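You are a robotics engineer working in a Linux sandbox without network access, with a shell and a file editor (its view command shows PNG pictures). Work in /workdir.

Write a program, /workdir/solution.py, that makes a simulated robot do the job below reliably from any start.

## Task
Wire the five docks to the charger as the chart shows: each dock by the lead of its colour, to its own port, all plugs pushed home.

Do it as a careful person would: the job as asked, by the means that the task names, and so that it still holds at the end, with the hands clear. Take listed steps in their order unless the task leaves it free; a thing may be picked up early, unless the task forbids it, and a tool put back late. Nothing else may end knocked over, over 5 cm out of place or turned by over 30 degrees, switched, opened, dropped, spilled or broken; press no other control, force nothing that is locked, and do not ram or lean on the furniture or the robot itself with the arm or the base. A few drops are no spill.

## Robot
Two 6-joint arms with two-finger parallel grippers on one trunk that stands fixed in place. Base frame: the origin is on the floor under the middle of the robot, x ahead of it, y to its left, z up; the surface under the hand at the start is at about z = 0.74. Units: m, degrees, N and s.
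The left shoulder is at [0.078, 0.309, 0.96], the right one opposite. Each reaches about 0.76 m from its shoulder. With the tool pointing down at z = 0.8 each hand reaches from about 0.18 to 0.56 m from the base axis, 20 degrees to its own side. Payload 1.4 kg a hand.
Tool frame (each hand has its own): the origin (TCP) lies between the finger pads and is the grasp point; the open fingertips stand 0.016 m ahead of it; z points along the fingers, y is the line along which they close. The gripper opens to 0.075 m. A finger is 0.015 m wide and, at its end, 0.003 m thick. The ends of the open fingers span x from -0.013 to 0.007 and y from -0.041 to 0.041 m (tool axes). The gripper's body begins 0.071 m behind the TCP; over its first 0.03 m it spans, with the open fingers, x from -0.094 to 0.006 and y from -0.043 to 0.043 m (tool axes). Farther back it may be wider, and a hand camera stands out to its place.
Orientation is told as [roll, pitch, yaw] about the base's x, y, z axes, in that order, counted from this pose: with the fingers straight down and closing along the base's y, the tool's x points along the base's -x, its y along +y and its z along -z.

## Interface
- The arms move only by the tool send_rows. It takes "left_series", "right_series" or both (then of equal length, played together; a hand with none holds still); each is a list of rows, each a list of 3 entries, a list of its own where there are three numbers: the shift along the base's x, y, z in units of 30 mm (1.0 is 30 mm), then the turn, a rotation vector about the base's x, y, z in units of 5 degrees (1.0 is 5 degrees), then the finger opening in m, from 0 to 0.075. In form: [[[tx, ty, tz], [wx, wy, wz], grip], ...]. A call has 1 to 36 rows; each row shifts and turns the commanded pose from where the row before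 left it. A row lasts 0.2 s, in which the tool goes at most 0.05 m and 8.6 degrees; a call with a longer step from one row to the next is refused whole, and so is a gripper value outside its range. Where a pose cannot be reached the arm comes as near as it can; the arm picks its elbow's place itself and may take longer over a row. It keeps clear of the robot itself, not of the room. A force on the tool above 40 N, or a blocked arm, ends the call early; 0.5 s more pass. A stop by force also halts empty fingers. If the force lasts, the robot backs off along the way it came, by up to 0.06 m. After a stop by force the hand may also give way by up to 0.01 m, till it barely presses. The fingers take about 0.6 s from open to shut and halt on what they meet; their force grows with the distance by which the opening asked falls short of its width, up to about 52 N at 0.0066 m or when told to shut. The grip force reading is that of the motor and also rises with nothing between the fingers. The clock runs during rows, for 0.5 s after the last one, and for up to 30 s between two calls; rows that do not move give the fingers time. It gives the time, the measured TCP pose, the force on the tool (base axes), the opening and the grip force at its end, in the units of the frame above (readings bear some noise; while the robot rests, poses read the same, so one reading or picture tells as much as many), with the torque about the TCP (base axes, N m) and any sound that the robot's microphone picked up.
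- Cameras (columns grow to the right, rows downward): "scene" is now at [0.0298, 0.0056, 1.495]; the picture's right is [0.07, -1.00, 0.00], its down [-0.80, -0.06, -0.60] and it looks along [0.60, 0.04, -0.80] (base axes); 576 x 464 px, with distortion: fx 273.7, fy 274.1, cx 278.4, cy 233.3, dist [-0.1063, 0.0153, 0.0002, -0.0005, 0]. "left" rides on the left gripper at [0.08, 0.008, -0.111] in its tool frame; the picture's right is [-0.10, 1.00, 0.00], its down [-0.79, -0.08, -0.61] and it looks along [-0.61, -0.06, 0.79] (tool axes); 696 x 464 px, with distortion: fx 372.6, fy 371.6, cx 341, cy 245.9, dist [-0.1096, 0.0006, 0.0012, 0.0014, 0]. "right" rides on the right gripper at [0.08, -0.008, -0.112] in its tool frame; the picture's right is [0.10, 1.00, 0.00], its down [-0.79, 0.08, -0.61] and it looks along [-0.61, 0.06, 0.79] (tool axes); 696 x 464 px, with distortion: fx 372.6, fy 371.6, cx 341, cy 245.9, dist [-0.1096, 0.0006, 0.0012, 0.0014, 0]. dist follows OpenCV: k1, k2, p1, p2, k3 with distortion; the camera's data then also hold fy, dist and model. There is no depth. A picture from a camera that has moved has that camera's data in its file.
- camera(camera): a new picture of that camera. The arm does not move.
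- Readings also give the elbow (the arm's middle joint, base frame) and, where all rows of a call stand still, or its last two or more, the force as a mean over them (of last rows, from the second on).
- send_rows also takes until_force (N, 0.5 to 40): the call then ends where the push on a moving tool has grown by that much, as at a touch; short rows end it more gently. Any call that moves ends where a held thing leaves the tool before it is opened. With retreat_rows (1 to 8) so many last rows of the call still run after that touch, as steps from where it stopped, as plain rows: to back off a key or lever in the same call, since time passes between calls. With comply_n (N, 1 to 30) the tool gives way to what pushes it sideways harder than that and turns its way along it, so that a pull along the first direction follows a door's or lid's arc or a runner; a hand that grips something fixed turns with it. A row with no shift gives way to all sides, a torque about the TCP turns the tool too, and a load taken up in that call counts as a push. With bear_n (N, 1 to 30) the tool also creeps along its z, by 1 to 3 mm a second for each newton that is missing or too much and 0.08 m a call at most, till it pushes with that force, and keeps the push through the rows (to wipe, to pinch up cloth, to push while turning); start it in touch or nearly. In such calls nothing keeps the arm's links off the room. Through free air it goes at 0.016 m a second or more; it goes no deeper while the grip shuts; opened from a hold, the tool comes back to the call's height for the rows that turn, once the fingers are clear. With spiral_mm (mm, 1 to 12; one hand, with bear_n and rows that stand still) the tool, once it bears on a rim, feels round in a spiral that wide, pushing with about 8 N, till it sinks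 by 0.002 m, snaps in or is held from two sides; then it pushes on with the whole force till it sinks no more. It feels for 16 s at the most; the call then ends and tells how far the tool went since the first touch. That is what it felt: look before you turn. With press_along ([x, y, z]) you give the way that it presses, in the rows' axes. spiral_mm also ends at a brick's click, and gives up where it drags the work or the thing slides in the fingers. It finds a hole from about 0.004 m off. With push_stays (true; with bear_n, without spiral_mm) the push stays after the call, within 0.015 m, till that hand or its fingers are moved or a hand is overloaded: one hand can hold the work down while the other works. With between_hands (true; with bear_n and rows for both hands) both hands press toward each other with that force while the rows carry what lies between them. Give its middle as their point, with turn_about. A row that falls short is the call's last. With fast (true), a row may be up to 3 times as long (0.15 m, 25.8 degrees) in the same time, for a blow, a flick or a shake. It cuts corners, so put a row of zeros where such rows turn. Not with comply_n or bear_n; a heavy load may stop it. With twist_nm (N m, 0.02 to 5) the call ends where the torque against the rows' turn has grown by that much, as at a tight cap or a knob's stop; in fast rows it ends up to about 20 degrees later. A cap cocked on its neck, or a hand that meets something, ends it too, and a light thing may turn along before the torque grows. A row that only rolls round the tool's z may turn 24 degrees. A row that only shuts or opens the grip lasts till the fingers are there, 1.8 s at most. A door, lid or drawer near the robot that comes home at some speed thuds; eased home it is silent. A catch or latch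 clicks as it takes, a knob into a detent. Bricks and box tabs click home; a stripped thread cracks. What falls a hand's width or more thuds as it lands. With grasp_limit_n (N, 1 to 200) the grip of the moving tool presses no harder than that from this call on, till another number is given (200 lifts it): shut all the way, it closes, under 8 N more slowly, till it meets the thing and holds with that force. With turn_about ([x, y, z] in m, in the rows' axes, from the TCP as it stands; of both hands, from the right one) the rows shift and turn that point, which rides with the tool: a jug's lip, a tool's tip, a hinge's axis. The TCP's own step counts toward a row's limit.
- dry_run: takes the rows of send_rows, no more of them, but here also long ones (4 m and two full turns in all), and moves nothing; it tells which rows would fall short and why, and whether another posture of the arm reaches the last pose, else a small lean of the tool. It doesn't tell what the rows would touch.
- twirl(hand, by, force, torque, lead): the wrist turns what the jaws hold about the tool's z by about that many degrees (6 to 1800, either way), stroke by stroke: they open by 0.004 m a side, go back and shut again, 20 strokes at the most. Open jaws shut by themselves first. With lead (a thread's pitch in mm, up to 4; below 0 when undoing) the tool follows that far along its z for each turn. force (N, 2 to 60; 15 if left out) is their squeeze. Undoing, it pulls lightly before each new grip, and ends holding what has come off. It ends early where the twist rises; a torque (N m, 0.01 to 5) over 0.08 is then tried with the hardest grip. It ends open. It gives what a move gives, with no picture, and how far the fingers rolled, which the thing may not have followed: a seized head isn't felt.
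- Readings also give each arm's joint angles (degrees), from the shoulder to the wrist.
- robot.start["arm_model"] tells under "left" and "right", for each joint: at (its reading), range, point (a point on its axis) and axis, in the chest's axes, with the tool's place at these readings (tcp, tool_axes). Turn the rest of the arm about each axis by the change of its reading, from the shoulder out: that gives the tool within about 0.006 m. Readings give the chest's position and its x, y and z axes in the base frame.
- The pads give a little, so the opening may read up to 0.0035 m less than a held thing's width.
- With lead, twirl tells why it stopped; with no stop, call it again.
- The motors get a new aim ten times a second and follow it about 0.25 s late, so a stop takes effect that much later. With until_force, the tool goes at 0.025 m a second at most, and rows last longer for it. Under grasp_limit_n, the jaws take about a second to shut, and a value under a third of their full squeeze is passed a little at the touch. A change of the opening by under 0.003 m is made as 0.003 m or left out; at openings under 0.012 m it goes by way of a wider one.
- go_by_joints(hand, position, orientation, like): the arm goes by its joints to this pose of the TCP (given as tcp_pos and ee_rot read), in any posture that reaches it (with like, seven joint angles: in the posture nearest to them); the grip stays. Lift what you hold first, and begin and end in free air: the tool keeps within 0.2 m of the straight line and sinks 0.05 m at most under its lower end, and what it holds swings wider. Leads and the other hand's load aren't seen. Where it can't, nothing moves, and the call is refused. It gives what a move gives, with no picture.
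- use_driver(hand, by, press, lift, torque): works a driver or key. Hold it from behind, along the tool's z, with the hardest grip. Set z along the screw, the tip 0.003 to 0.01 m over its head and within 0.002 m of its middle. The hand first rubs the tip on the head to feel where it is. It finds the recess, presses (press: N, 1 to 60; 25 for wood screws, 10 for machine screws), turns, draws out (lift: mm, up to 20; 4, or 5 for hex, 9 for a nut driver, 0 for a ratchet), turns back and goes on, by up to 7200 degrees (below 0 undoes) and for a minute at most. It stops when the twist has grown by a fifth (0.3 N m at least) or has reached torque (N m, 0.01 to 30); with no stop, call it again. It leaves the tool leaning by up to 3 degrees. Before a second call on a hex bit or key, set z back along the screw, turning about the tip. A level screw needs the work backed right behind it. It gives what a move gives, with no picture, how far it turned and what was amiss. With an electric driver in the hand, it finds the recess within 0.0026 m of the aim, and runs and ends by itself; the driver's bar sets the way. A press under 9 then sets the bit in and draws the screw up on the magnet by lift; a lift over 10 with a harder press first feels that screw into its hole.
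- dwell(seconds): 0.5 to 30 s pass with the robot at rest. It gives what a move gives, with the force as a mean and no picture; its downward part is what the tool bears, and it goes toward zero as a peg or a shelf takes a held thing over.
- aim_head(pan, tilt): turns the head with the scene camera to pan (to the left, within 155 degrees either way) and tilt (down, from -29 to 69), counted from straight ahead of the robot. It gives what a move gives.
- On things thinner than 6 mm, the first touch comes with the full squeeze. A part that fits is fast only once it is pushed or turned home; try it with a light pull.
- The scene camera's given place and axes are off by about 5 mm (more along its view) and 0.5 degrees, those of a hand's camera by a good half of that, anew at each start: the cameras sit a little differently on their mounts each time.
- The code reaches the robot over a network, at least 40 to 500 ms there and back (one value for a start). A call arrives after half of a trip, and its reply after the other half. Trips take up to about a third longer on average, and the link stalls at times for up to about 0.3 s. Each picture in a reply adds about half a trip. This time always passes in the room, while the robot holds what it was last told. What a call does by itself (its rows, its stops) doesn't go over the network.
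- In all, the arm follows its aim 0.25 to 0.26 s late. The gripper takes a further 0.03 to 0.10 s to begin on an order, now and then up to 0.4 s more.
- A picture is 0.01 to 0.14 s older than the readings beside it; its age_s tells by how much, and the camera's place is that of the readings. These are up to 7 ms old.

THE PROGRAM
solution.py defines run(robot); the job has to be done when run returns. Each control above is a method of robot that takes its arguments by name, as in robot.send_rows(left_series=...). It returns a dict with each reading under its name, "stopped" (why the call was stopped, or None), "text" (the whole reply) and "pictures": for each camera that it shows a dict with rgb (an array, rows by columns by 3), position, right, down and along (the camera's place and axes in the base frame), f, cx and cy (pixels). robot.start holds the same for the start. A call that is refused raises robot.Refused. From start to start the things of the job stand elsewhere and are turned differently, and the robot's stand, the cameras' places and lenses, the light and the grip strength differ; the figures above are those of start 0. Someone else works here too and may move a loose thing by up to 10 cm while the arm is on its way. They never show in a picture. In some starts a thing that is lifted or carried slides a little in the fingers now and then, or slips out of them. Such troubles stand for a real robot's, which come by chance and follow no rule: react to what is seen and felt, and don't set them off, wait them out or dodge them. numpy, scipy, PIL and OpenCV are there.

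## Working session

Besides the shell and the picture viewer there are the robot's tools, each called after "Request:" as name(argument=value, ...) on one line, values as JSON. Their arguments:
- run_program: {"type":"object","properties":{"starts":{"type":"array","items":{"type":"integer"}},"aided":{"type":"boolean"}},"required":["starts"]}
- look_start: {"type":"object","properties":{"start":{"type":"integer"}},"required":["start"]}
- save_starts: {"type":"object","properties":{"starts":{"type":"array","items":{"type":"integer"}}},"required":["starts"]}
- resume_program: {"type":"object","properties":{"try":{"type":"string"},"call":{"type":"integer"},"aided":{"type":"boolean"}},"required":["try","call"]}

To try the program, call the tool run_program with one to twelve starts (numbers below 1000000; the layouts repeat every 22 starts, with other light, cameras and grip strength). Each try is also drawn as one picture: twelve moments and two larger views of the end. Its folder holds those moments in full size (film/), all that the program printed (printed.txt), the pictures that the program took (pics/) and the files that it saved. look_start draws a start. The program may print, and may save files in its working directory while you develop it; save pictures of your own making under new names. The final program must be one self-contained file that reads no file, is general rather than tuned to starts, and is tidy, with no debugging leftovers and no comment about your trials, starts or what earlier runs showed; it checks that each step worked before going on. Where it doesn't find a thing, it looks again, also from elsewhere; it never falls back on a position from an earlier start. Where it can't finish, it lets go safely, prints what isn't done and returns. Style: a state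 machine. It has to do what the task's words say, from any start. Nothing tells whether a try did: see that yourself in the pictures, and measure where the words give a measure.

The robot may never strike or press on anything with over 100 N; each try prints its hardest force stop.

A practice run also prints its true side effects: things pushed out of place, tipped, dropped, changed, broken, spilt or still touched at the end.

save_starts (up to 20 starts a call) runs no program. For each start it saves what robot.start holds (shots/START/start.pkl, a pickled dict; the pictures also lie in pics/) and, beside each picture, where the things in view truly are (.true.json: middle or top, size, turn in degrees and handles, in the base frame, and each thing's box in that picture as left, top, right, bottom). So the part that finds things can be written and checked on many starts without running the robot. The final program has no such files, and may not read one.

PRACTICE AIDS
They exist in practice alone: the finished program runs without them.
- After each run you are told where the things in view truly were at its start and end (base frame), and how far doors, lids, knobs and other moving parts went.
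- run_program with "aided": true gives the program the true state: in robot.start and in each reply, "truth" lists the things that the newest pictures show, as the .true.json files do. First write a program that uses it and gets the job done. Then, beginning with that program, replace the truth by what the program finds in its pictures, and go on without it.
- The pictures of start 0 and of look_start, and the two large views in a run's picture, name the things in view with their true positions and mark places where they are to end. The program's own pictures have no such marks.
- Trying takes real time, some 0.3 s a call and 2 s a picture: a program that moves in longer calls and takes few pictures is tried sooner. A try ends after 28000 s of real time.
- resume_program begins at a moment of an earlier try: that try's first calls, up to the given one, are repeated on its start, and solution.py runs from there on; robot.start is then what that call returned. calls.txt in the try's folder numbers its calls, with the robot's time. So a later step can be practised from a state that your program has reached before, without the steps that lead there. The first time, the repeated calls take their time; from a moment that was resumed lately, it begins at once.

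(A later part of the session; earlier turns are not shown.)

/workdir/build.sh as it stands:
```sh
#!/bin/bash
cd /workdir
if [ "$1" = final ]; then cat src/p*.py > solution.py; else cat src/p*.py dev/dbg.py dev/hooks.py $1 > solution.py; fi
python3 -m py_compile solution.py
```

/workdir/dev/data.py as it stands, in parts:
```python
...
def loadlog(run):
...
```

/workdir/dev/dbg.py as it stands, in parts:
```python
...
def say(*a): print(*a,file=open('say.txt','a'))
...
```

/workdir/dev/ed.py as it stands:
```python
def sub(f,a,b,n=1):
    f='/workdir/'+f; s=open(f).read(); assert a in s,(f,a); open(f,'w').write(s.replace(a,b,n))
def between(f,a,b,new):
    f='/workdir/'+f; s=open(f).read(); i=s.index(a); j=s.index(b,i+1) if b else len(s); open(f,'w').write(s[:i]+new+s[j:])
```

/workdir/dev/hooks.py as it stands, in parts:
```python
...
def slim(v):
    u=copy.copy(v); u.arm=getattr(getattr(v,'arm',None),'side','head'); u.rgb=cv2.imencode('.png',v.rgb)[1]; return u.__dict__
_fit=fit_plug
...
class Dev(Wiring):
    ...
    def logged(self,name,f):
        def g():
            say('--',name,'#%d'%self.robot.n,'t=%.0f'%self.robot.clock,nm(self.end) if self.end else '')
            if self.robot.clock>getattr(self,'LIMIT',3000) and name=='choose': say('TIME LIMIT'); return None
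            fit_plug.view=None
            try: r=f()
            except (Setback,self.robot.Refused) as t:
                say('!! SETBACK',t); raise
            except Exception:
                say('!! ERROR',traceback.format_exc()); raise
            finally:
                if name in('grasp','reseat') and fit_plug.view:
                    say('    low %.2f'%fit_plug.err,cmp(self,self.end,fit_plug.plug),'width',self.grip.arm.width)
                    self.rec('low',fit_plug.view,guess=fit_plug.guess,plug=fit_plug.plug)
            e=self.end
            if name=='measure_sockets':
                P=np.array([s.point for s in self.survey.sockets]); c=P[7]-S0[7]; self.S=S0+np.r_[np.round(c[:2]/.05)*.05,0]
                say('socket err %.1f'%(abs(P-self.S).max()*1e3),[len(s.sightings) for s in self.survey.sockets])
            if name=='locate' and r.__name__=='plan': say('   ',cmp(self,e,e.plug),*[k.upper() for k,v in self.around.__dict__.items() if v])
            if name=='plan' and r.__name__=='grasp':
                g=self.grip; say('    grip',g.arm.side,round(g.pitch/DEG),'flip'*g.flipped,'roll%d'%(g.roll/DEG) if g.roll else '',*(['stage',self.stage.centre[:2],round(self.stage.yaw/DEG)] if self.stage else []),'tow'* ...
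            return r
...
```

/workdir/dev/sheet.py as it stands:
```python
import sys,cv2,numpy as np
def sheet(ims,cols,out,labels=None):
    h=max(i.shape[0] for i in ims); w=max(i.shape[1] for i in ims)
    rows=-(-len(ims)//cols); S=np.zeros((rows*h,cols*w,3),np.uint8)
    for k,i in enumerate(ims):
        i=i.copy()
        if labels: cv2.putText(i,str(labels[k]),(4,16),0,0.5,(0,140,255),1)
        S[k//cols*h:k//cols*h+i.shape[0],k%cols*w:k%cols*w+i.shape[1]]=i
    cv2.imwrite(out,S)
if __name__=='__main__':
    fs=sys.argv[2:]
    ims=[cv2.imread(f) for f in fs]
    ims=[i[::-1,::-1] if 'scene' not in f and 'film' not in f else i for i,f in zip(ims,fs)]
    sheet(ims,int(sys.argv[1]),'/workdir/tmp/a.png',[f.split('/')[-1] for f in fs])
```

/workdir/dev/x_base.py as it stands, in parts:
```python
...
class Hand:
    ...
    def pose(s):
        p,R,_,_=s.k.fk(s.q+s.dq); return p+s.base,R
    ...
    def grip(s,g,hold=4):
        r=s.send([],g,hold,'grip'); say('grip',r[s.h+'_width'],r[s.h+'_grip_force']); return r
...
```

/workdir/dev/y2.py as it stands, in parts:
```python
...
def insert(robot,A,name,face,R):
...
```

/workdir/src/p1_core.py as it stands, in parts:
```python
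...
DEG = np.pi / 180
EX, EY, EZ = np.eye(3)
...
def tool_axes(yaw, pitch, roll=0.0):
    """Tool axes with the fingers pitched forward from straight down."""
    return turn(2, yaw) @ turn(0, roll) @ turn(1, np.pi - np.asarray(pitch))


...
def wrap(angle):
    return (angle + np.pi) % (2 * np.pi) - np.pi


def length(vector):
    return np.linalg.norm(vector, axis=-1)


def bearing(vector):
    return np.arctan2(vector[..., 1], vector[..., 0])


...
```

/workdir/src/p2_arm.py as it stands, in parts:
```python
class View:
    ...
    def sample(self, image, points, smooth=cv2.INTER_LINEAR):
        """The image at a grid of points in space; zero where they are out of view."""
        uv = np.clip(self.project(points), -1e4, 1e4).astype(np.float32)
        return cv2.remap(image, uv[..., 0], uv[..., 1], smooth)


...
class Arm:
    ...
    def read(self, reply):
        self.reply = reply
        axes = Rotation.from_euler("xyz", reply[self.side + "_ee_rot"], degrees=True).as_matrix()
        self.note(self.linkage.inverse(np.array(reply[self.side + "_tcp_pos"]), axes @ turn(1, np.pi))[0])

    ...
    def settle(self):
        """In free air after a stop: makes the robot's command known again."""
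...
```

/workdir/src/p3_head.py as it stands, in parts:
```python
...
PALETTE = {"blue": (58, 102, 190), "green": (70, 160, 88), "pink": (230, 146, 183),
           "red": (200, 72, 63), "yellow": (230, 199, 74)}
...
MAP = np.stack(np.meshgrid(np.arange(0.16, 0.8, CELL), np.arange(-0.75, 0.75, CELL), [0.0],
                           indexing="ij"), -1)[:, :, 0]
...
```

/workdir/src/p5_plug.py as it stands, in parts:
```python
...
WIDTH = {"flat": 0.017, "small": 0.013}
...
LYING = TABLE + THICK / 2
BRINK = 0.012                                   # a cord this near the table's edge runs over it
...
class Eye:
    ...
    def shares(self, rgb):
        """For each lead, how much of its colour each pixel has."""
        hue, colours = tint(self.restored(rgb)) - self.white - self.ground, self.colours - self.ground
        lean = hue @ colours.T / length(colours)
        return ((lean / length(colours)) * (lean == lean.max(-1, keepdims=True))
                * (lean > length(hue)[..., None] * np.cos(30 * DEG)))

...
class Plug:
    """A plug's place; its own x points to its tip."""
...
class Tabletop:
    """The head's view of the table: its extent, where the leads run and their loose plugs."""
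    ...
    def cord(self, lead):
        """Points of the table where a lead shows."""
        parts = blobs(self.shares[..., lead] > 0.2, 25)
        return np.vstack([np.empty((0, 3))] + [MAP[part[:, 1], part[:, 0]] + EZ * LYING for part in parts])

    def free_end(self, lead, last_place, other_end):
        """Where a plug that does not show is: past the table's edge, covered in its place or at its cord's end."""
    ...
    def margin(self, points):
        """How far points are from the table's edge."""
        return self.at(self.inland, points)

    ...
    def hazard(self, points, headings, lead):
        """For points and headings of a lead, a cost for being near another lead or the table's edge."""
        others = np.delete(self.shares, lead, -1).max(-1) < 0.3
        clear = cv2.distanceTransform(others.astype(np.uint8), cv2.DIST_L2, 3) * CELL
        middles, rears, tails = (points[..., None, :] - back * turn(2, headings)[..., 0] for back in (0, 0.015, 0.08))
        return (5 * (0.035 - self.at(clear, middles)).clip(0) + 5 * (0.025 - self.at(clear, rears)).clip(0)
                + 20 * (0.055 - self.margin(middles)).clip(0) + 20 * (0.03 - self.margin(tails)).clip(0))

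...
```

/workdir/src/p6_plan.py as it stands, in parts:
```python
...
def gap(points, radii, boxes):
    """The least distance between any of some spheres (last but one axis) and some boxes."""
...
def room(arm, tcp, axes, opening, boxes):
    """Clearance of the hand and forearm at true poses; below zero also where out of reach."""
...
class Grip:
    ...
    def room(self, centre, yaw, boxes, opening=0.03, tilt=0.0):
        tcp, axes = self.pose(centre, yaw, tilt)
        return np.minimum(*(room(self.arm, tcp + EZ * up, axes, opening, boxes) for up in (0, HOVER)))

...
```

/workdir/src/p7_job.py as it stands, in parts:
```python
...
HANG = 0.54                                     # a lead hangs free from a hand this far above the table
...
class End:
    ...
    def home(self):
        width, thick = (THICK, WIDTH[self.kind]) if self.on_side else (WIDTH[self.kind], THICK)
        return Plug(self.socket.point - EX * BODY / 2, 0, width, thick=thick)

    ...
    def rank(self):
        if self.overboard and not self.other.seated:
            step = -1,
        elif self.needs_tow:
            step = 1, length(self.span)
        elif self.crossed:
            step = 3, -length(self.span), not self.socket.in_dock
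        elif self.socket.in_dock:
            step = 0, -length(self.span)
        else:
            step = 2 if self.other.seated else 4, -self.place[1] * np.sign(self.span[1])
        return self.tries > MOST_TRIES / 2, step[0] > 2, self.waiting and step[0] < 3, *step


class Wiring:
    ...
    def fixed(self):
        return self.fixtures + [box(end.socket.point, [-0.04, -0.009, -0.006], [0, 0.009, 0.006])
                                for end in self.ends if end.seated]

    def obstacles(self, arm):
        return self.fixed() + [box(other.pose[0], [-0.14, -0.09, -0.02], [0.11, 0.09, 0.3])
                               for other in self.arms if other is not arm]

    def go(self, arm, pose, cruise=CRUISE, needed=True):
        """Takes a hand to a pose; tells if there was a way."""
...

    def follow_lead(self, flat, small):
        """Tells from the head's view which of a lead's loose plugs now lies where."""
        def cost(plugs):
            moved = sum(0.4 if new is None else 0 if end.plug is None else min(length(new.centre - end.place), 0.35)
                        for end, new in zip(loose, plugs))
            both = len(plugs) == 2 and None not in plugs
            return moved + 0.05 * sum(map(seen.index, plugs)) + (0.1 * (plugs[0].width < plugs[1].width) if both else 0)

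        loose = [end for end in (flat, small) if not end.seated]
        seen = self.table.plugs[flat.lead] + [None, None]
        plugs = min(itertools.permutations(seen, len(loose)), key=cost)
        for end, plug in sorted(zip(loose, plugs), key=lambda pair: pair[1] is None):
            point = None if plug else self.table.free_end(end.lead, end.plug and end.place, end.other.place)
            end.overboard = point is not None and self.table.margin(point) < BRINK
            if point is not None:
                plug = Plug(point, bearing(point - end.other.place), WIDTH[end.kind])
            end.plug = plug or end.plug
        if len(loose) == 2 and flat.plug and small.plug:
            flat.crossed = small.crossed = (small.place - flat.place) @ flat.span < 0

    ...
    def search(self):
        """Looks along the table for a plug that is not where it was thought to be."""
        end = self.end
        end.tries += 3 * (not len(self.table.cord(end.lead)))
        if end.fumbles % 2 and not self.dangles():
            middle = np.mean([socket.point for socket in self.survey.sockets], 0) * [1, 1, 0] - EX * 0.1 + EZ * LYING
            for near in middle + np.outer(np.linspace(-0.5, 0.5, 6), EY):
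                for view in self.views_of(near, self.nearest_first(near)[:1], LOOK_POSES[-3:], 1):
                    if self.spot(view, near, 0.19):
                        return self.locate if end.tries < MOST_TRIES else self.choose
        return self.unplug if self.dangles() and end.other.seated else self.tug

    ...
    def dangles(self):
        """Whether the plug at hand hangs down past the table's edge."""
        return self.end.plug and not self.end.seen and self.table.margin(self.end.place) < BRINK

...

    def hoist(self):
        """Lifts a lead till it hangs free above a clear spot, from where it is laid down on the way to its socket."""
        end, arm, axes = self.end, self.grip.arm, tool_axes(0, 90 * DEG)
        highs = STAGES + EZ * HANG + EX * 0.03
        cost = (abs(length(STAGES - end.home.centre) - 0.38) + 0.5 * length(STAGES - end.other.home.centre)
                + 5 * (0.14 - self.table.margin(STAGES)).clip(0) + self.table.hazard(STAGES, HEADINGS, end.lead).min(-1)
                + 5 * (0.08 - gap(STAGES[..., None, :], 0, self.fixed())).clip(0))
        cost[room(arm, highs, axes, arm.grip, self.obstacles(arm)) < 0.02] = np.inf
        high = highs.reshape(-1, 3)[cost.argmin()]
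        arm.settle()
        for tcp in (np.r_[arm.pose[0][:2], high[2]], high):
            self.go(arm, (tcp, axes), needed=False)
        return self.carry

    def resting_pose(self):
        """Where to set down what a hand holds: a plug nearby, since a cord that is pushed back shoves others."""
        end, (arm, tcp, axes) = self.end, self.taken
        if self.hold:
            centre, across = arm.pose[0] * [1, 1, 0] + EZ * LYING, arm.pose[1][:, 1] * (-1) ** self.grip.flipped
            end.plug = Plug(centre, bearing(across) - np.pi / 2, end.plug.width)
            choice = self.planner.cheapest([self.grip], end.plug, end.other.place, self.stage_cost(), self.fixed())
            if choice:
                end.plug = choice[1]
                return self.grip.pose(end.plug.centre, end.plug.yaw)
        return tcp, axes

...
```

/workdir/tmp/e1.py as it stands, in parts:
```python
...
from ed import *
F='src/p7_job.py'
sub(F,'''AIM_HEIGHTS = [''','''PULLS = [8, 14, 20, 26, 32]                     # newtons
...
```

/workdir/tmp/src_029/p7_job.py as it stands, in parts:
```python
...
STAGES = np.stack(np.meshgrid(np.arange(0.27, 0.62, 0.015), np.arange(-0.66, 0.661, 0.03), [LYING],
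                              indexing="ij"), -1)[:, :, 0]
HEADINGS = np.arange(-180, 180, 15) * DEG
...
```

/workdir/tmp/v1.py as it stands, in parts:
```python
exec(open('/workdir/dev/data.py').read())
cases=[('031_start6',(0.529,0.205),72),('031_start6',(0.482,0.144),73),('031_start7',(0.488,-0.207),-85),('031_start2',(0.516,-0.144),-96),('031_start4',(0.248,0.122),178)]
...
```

View /workdir/tmp/a.png

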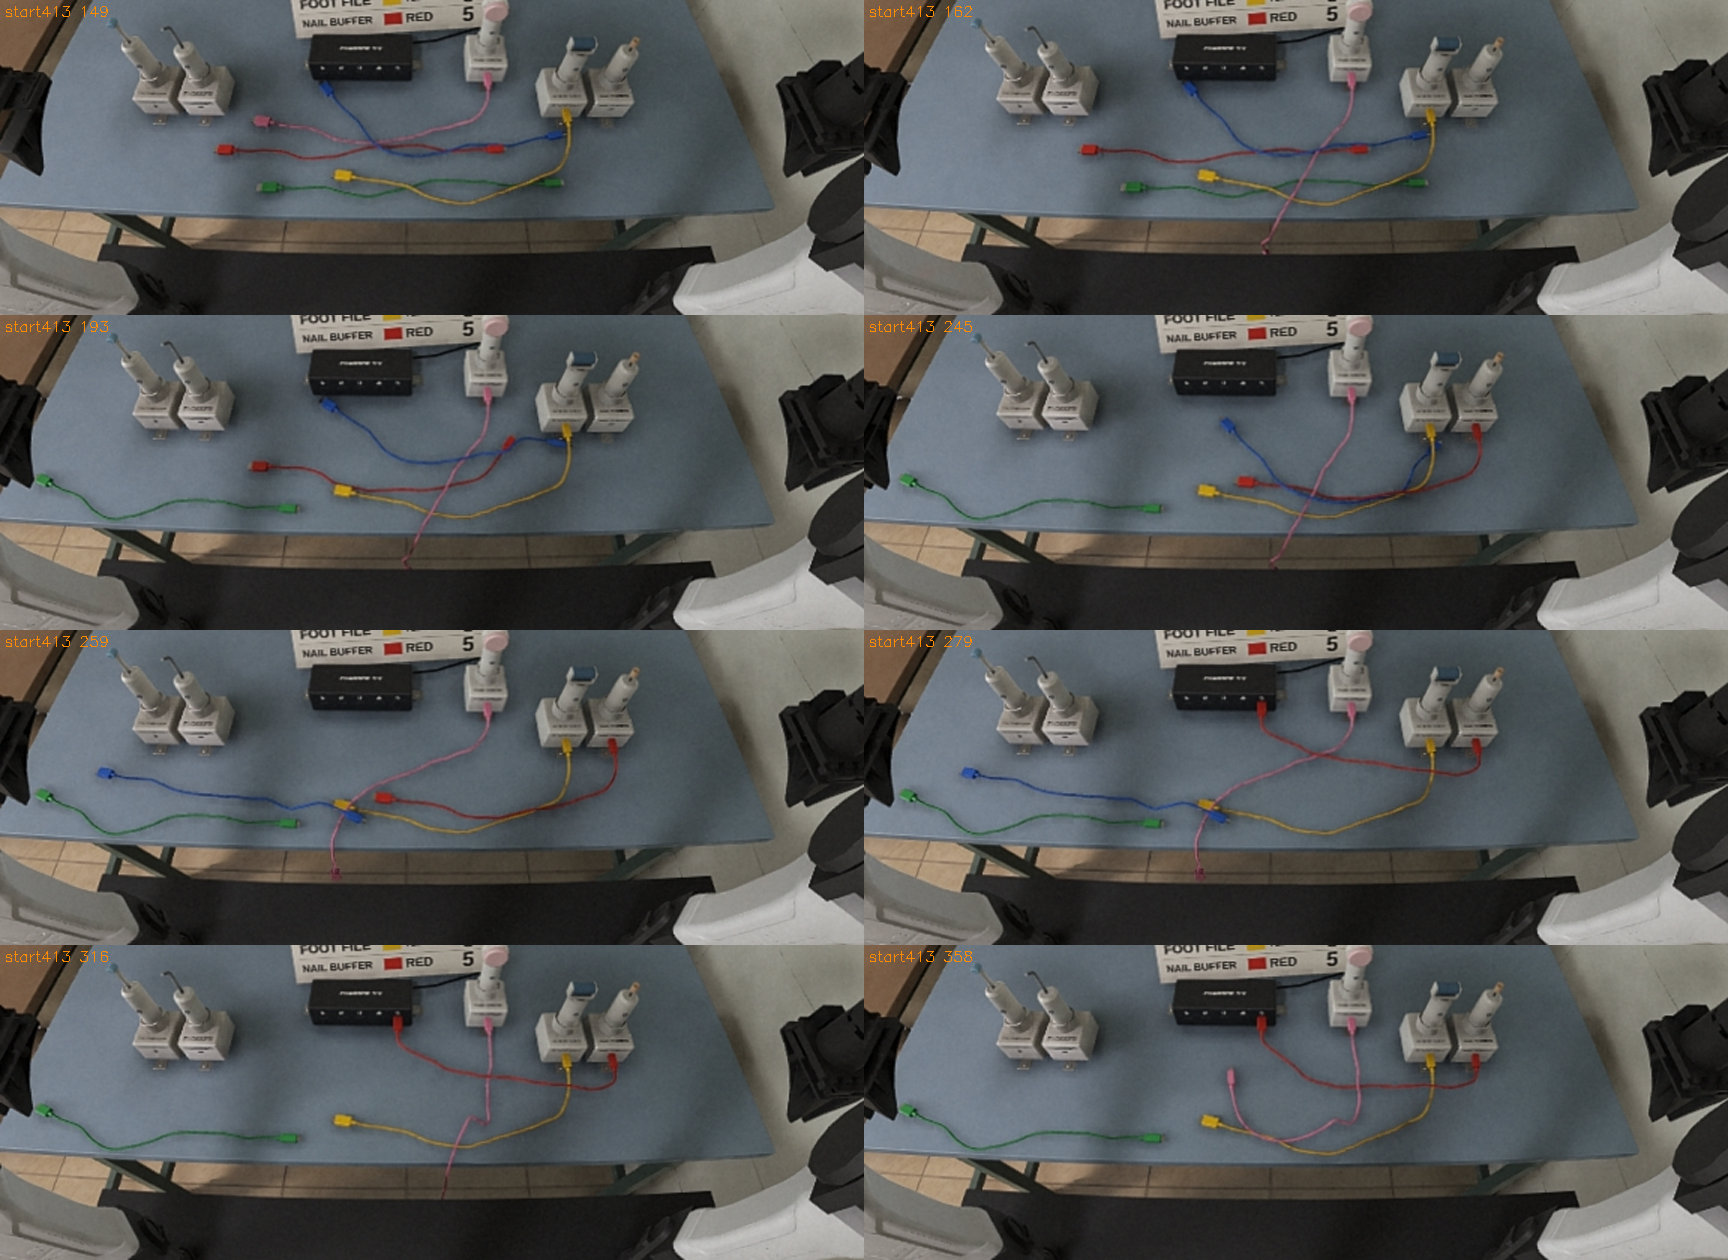

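```bash
cd /workdir && cat dev/data.py | head -40; python3 dev/brief.py 080_start409 130 | cut -c1-330;  python3 dev/brief.py 080_start402 170 520 | cut -c1-250 | head -30
```

```text
import pickle,sys,glob,os
for f in sorted(glob.glob('/workdir/src/p*.py')): exec(compile(open(f).read(),f,'exec'))
sys.path.insert(0,'/workdir/dev')
from sheet import sheet
np.set_printoptions(precision=4,suppress=True,linewidth=200)
LAY=pickle.load(open('/workdir/tmp/lay.pkl','rb'))
STARTS=[1,2,3,4,6,8,9,10,13,17]
class Fake:
    def __init__(s,start): s.start=start
def load(k):
    D=pickle.load(open(f'/workdir/runs/024_start{k}/data.pkl','rb')); out=dict(scene=[],left=[],right=[],d=D['d'],start=D['start'])
    out['arms']={s:Arm(Fake(D['start']),s) for s in SIDES}
    for s,tag,p in D['log']:
        p['rgb']=cv2.imdecode(p['rgb'],1)
        if s=='scene': v=View(p)
        else:
            v=View.__new__(View); v.__dict__.update(p); out['arms'][s].place(v)
        v.tag=tag; out[s].append(v)
    return out
def bgr(a): return np.ascontiguousarray(a[...,::-1])
def loadlog(run):
    D=pickle.load(open(f'/workdir/runs/{run}/log.pkl','rb'))
    D['arms']={s:Arm(Fake(D['start']),s) for s in SIDES}
    for s in SIDES: D['arms'][s].model=D['models'][s]
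    D['eye']={}
    for k,e in D.get('eyes',{}).items():
        D['eye'][k]=Eye.__new__(Eye); D['eye'][k].__dict__.update(e)
    def mk(d):
        p=Plug.__new__(Plug); p.thick=THICK; p.__dict__.update(d); return p
    for r in D['log']:
        v=View.__new__(View); v.__dict__.update(r['view']); v.rgb=cv2.imdecode(v.rgb,1); r['side']=v.arm; v.arm=D['arms'].get(v.arm); r.setdefault('held',r.get('what')=='hold'); r['view']=v
        for k in('guess','plug'):
            if k in r: r[k]=mk(r[k])
    return D
def crop(v,point,half=60,z=4,img=None,plugs=()):
    img=v.rgb if img is None else img
    c=v.project(point).round().astype(int)
    M=np.array([[z,0,-z*(c[0]-half)],[0,z,-z*(c[1]-half)]],float)
    out=cv2.warpAffine(img,M,(2*half*z,2*half*z),flags=cv2.INTER_CUBIC)
    out=bgr(out) if out.ndim==3 else cv2.cvtColor((out.clip(0,1)*255).astype(np.uint8),cv2.COLOR_GRAY2BGR)

Ps #134 at [0.402 -0.298] yaw -41 w 12.5 grip right 43 low 0.03 0.0121 align#144 [-0 -0.3] push *snap
Gf #154 at [0.279 0.189] yaw 92 w 16.1 grip left 0 stage [0.315 0.57] 75 tow low 0.01 0.016
Bf #168 at [0.373 0.275] yaw 85 w 15.5 grip left 28 stage [0.36 0.51] 45 tow low 0.01 0.016
Yf #182 notseen x2 true [0.221, -0.365, 0.433] search#186 unplug#186 *pop hoist#194 align#198 [0.1 -0.5] push *snap inspect#207 Rs 0.02 0.6 Ys 0.02 0.8 Ps 0.02 0.6 
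Rf #213 at [0.333 -0.125] yaw 53 w 16.5 FLANKED grip right 0 stage [0.42 -0.12] 45 low 0.01 0.016
Rf #225 at [0.422 -0.121] yaw 45 w 16.2 ttilt -3 h13 grip right 43 low 0.02 0.016 align#235 [-0.8 0.3] [-0.6 0.4] push *snap
Yf #248 at [0.423 -0.06] yaw 36 w 16.4 ttilt -3 h14 grip right 0 stage [0.435 -0.06] 60 low 0.01 0.016
Yf #261 at [0.436 -0.061] yaw 41 w 16.3 ttilt -5 h15 grip right 43 NOSEDOWN -5 low 0.02 0.016 align#272 [-0.8 0.2] push *snap RESCUED Yf END calls 282 sim 624 real 806 cpu 62 setbacks 0 seated 5 

Ys #179 at [0.337 -0.159] yaw -78 w 12.2 COVERED FLANKED PINNED
Pf #181 notseen x4 true [0.221, -0.094, 0.542] search#190 notseen x6 true [0.221, -0.094, 0.542] tug#204 piece [0.313 -0.133] right 0 to [0.39 -0.15]
Ys #217 at [0.337 -0.159] yaw -78 w 12.2 COVERED FLANKED
Pf #219 notseen x4 true [0.221, -0.119, 0.556] search#228 notseen x6 true [0.221, -0.119, 0.556] tug#242 piece [0.292 -0.141] right 0 to [0.375 -0.18]
Ys #255 at [0.337 -0.159] yaw -78 w 12.2 grip right 0 stage [0.36 -0.24] -45 low 0.01 0.0119
Ys #267 at [0.357 -0.24] yaw -55 w 12.4 ttilt -8 h17 grip right 43 NOSEDOWN -7 low 0.03 0.0119 align#278 [0.1 0.2] push [0 0.9] STOP r11 r the arm was blocked STOP r10 r the arm was blocked *snap
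Pf #293 notseen x4 true [0.221, -0.154, 0.569] search#302 notseen x6 true [0.221, -0.154, 0.569] tug#316 piece [0.319 -0.174] right 0 to [0.39 -0.12]
Pf #329 notseen x4 true [0.221, -0.144, 0.579] search#338 notseen x6 true [0.221, -0.144, 0.579] tug#352 piece [0.332 -0.157] left 0 to [0.405 -0.12] land [-0.5 -0.7 2.3] fixed
Pf #367 notseen x4 true [0.238, -0.08, 0.68] search#376 notseen x6 true [0.238, -0.08, 0.68] tug#390 piece [0.347 -0.057] right 0 to [0.42 -0.12]
Pf #403 notseen x4 true [0.22, -0.098, 0.558] search#412 notseen x6 true [0.22, -0.098, 0.558] tug#426 piece [0.34 -0.105] right 0 to [0.42 -0.12]
Pf #439 notseen x4 true [0.222, -0.114, 0.561] search#448 notseen x6 true [0.222, -0.114, 0.561] tug#462 piece [0.318 -0.111] right 0 to [0.405 -0.12]
Pf #475 notseen x4 true [0.22, -0.141, 0.554] search#484 notseen x6 true [0.22, -0.141, 0.554] tug#498 piece [0.336 -0.127] right 0 to [0.42 -0.12]
Pf #511 notseen x4 true [0.22, -0.137, 0.568] search#520 notseen x6 true [0.22, -0.137, 0.568]
```

```bash
cd /workdir && cat > tmp/t1.py <<'EOF'
exec(open('/workdir/dev/data.py').read())
D=loadlog('080_start413'); ims=[];lab=[]
for r in D['log']:
    if r['what']=='head' and r['n'] in (162,259,279,316):
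        T=Tabletop(r['view'],D['eye']['head'],r['boxes']); k=list(PALETTE).index('pink')
        c=T.cord(k); print(r['n'],'min margin',T.margin(c).min(),[(p.centre[:2].round(3),round(p.width*1e3)) for p in T.plugs[k]])
        top=r['view'].sample(r['view'].rgb,MAP+EZ*LYING)
        sh=(T.shares[...,k]*255).astype(np.uint8); im=np.dstack([sh,sh,sh]); im[...,2]=np.maximum(im[...,2],(T.inland==0)*90); im[...,1]=np.maximum(im[...,1],(T.shares[...,k]>0.2)*200)
        ims+=[cv2.resize(np.ascontiguousarray(i[:190,230:520][::-1,::-1]),None,fx=1.5,fy=1.5) for i in (top,im)]; lab+=[str(r['n'])]*2
sheet(ims,4,'/workdir/tmp/a.png',lab)
EOF
python3 tmp/t1.py; sed -n '/^class Eye/,/^def /p' src/p5_plug.py src/p4_hand.py | head -70
```

```text
162 min margin 0.0038200002 []
259 min margin 0.0038200002 []
279 min margin 0.0038200002 [(array([ 0.41 , -0.069]), 11)]
316 min margin 0.0019100001 []
class Eye:
    """Tells the leads' colours in one camera, given how it shows the docks and the table."""

    colours = tint(list(PALETTE.values()))

    def __init__(self, white, ground):
        self.white, self.ground = white, ground - white

    def restored(self, rgb):
        """Sunlight burns pink out to nearly white; gives such pixels their colour back."""
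        red, green, blue = np.moveaxis(rgb, -1, 0)
        burnt = (red > 248) & (green > 180) & (green < np.minimum(red - 6.0, blue + 1.0))
        return np.where(burnt[..., None], np.float32(PALETTE["pink"] * np.exp(self.white @ TINT_AXES)), rgb)

    def shares(self, rgb):
        """For each lead, how much of its colour each pixel has."""
        hue, colours = tint(self.restored(rgb)) - self.white - self.ground, self.colours - self.ground
        lean = hue @ colours.T / length(colours)
        return ((lean / length(colours)) * (lean == lean.max(-1, keepdims=True))
                * (lean > length(hue)[..., None] * np.cos(30 * DEG)))

    def masks(self, view):
        """For each lead, the pixels that show it."""
        masks = (self.shares(blur(view.rgb, 0.6)) > 0.42).astype(np.uint8)
        return cv2.morphologyEx(cv2.morphologyEx(masks, cv2.MORPH_OPEN, disc(1)), cv2.MORPH_CLOSE, disc(1))

    def cover(self, view, lead):
        """How much of each pixel the lead covers; not a number where another lead may hide it."""
        masks = self.masks(view)
        mask, others = masks[..., lead], np.delete(masks, lead, -1).max(-1)
        colour = np.exp(self.colours[lead] @ TINT_AXES)
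        weights = (colour - colour.mean()) / np.exp(self.white @ TINT_AXES)
        chroma = self.restored(blur(view.rgb, 0.6)) @ weights.astype(np.float32)
        low, high = cv2.erode(chroma, disc(3)), cv2.dilate(chroma, disc(3))
        edge = (chroma - low) / (high - low + 1e-3)
        cover = np.maximum(cv2.erode(mask, disc(2)), edge * cv2.dilate(mask, disc(1)))
        return np.where(cv2.dilate(cv2.morphologyEx(others, cv2.MORPH_OPEN, disc(2)), disc(2)), np.nan, cover)


class Plug:
    """A plug's place; its own x points to its tip."""

    def __init__(self, centre, yaw, width, tilt=0.0, roll=0.0, thick=THICK):
        self.centre, self.width, self.thick = np.array(centre, float), width, thick
        self.yaw, self.tilt, self.roll = wrap(yaw), tilt, roll

    @property
    def axes(self):
        return turn(2, self.yaw) @ turn(0, self.roll) @ turn(1, -self.tilt)

    @property
    def kind(self):
        return "flat" if self.width > 0.014 else "small"

    @property
    def tip(self):
        return self.centre + self.axes[:, 0] * NOSE

    @property
    def rear(self):
        return self.centre - self.axes[:, 0] * BODY / 2

    def rolled(self, roll):
        """This plug on the table, rolled about its own axis."""
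        height = (self.width * abs(np.sin(roll)) + THICK * np.cos(roll)) / 2
        return Plug([*self.centre[:2], TABLE + height], self.yaw, self.width, roll=roll)

    def outline(self, view, pixels, corners):
        """How far inside the outline of a convex part each pixel is, from 0 to 1."""
        uv = view.project(self.centre + corners @ self.axes.T)
```

View /workdir/tmp/a.png

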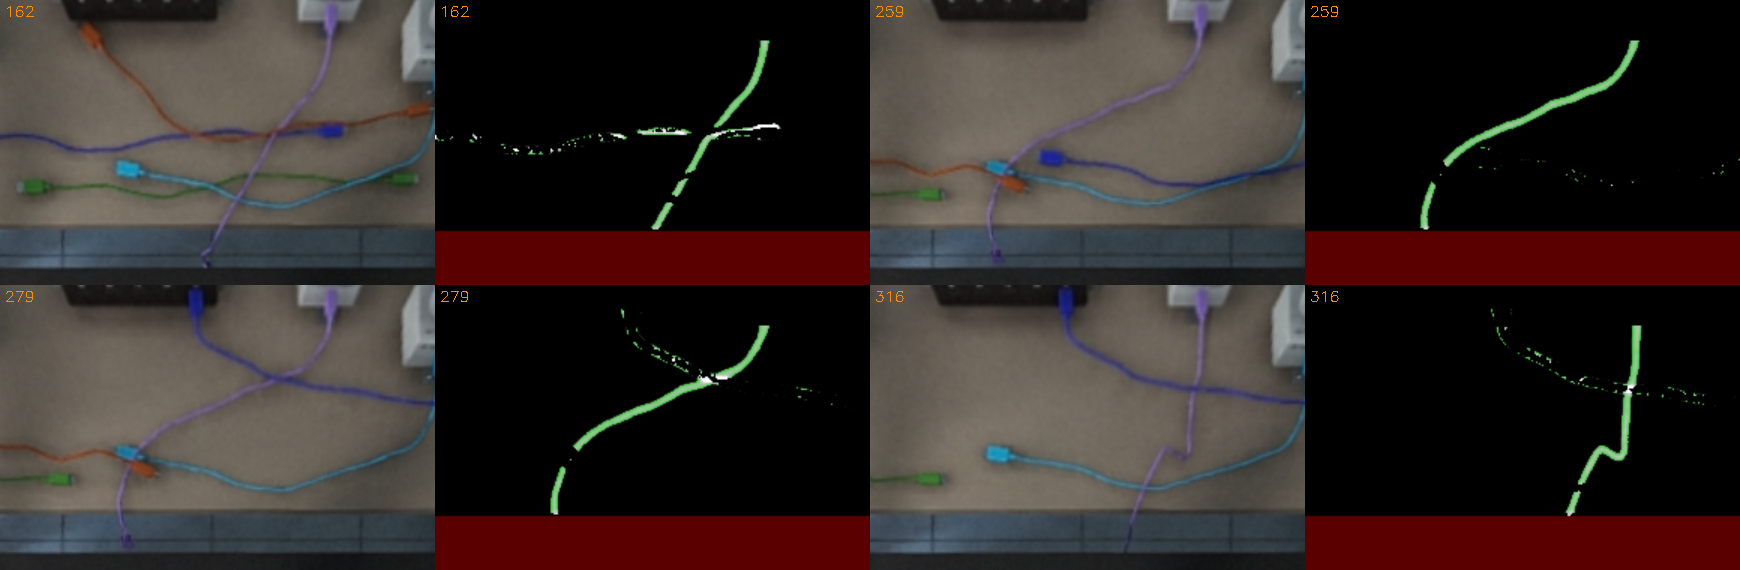

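```bash
cd /workdir && cat > tmp/e2.py <<'EOF'
import sys; sys.path.insert(0,'/workdir/dev')
from ed import *
F='src/p7_job.py'
sub(F,'''        if self.overboard and not self.other.seated:
            step = -1,
''','''        if self.overboard:
            step = -1, self.other.seated
''')
sub(F,'''    def follow_lead(self, flat, small):''','''    def follow_cord(self, end):
        """Places a plug that does not show by where its cord runs."""
        point = self.table.free_end(end.lead, end.plug and end.place, end.other.place)
        if point is not None:
            end.plug = Plug(point, bearing(point - end.other.place), WIDTH[end.kind])
            end.overboard = self.table.margin(point) < BRINK

    def follow_lead(self, flat, small):''')
between(F,'''            point = None if plug else self.table.free_end''','''        if len(loose) == 2 and flat.plug''','''            end.plug, end.overboard = plug or end.plug, False
            if plug is None:
                self.follow_cord(end)
''')
sub(F,'''        return self.unplug if self.dangles() and''','''        if (self.table.margin(self.table.cord(end.lead)) < BRINK).any():
            self.follow_cord(end)
        return self.unplug if self.dangles() and''')
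between(F,'''    def hoist(self):''','''    def resting_pose(self):''','''    def hoist(self):
        """Lifts a lead till it hangs free above a clear spot, from where it is laid down on the way to its socket.

        The hanging plug comes to lie flat if the hand points along that way.
        """
        end, arm, table = self.end, self.grip.arm, self.table
        yaws, ways = np.array([-45, 0, 45]) * DEG, end.home.centre - STAGES
        highs, axes = STAGES + EZ * HANG + EX * 0.03, tool_axes(yaws, 90 * DEG)
        cost = (abs(length(ways) - 0.38) + 0.5 * length(STAGES - end.other.home.centre)
                + 5 * (0.14 - table.margin(STAGES)).clip(0) + table.hazard(STAGES, HEADINGS, end.lead).min(-1)
                + 5 * (0.08 - gap(STAGES[..., None, :], 0, self.fixed())).clip(0))
        cost = cost[..., None] + 0.3 * abs(wrap(yaws - bearing(ways)[..., None]))
        cost[room(arm, highs[..., None, :], axes, arm.grip, self.obstacles(arm)) < 0.02] = np.inf
        *spot, yaw = np.unravel_index(cost.argmin(), cost.shape)
        arm.settle()
        self.go(arm, (arm.pose[0] * [1, 1, 0] + EZ * (LYING + HANG), tool_axes(0, 90 * DEG)), needed=False)
        self.go(arm, (highs[tuple(spot)], axes[yaw]), needed=False)
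        return self.carry

''')
sub('dev/hooks.py',"""            if name=='locate' and r""","""            if name=='hoist': say('    HIGH',self.grip.arm.pose[0].round(2),'yaw %.0f'%(bearing(self.grip.arm.pose[1][:,2])/DEG))
            if name=='locate' and r""")
sub('dev/hooks.py',"u.rgb=cv2.imencode('.png',v.rgb)[1]","u.rgb=cv2.imencode('.jpg',v.rgb,[cv2.IMWRITE_JPEG_QUALITY,97,cv2.IMWRITE_JPEG_SAMPLING_FACTOR,cv2.IMWRITE_JPEG_SAMPLING_FACTOR_444])[1]")
EOF
python3 tmp/e2.py; awk 'length>120' src/*.py; sed -n '/def follow_cord/,/def choose/p' src/p7_job.py; ./build.sh dev/x13.py
```

```text
    def follow_cord(self, end):
        """Places a plug that does not show by where its cord runs."""
        point = self.table.free_end(end.lead, end.plug and end.place, end.other.place)
        if point is not None:
            end.plug = Plug(point, bearing(point - end.other.place), WIDTH[end.kind])
            end.overboard = self.table.margin(point) < BRINK

    def follow_lead(self, flat, small):
        """Tells from the head's view which of a lead's loose plugs now lies where."""
        def cost(plugs):
            moved = sum(0.4 if new is None else 0 if end.plug is None else min(length(new.centre - end.place), 0.35)
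                        for end, new in zip(loose, plugs))
            both = len(plugs) == 2 and None not in plugs
            return moved + 0.05 * sum(map(seen.index, plugs)) + (0.1 * (plugs[0].width < plugs[1].width) if both else 0)

        loose = [end for end in (flat, small) if not end.seated]
        seen = self.table.plugs[flat.lead] + [None, None]
        plugs = min(itertools.permutations(seen, len(loose)), key=cost)
        for end, plug in sorted(zip(loose, plugs), key=lambda pair: pair[1] is None):
            end.plug, end.overboard = plug or end.plug, False
            if plug is None:
                self.follow_cord(end)
        if len(loose) == 2 and flat.plug and small.plug:
            flat.crossed = small.crossed = (small.place - flat.place) @ flat.span < 0

    def choose(self):
```

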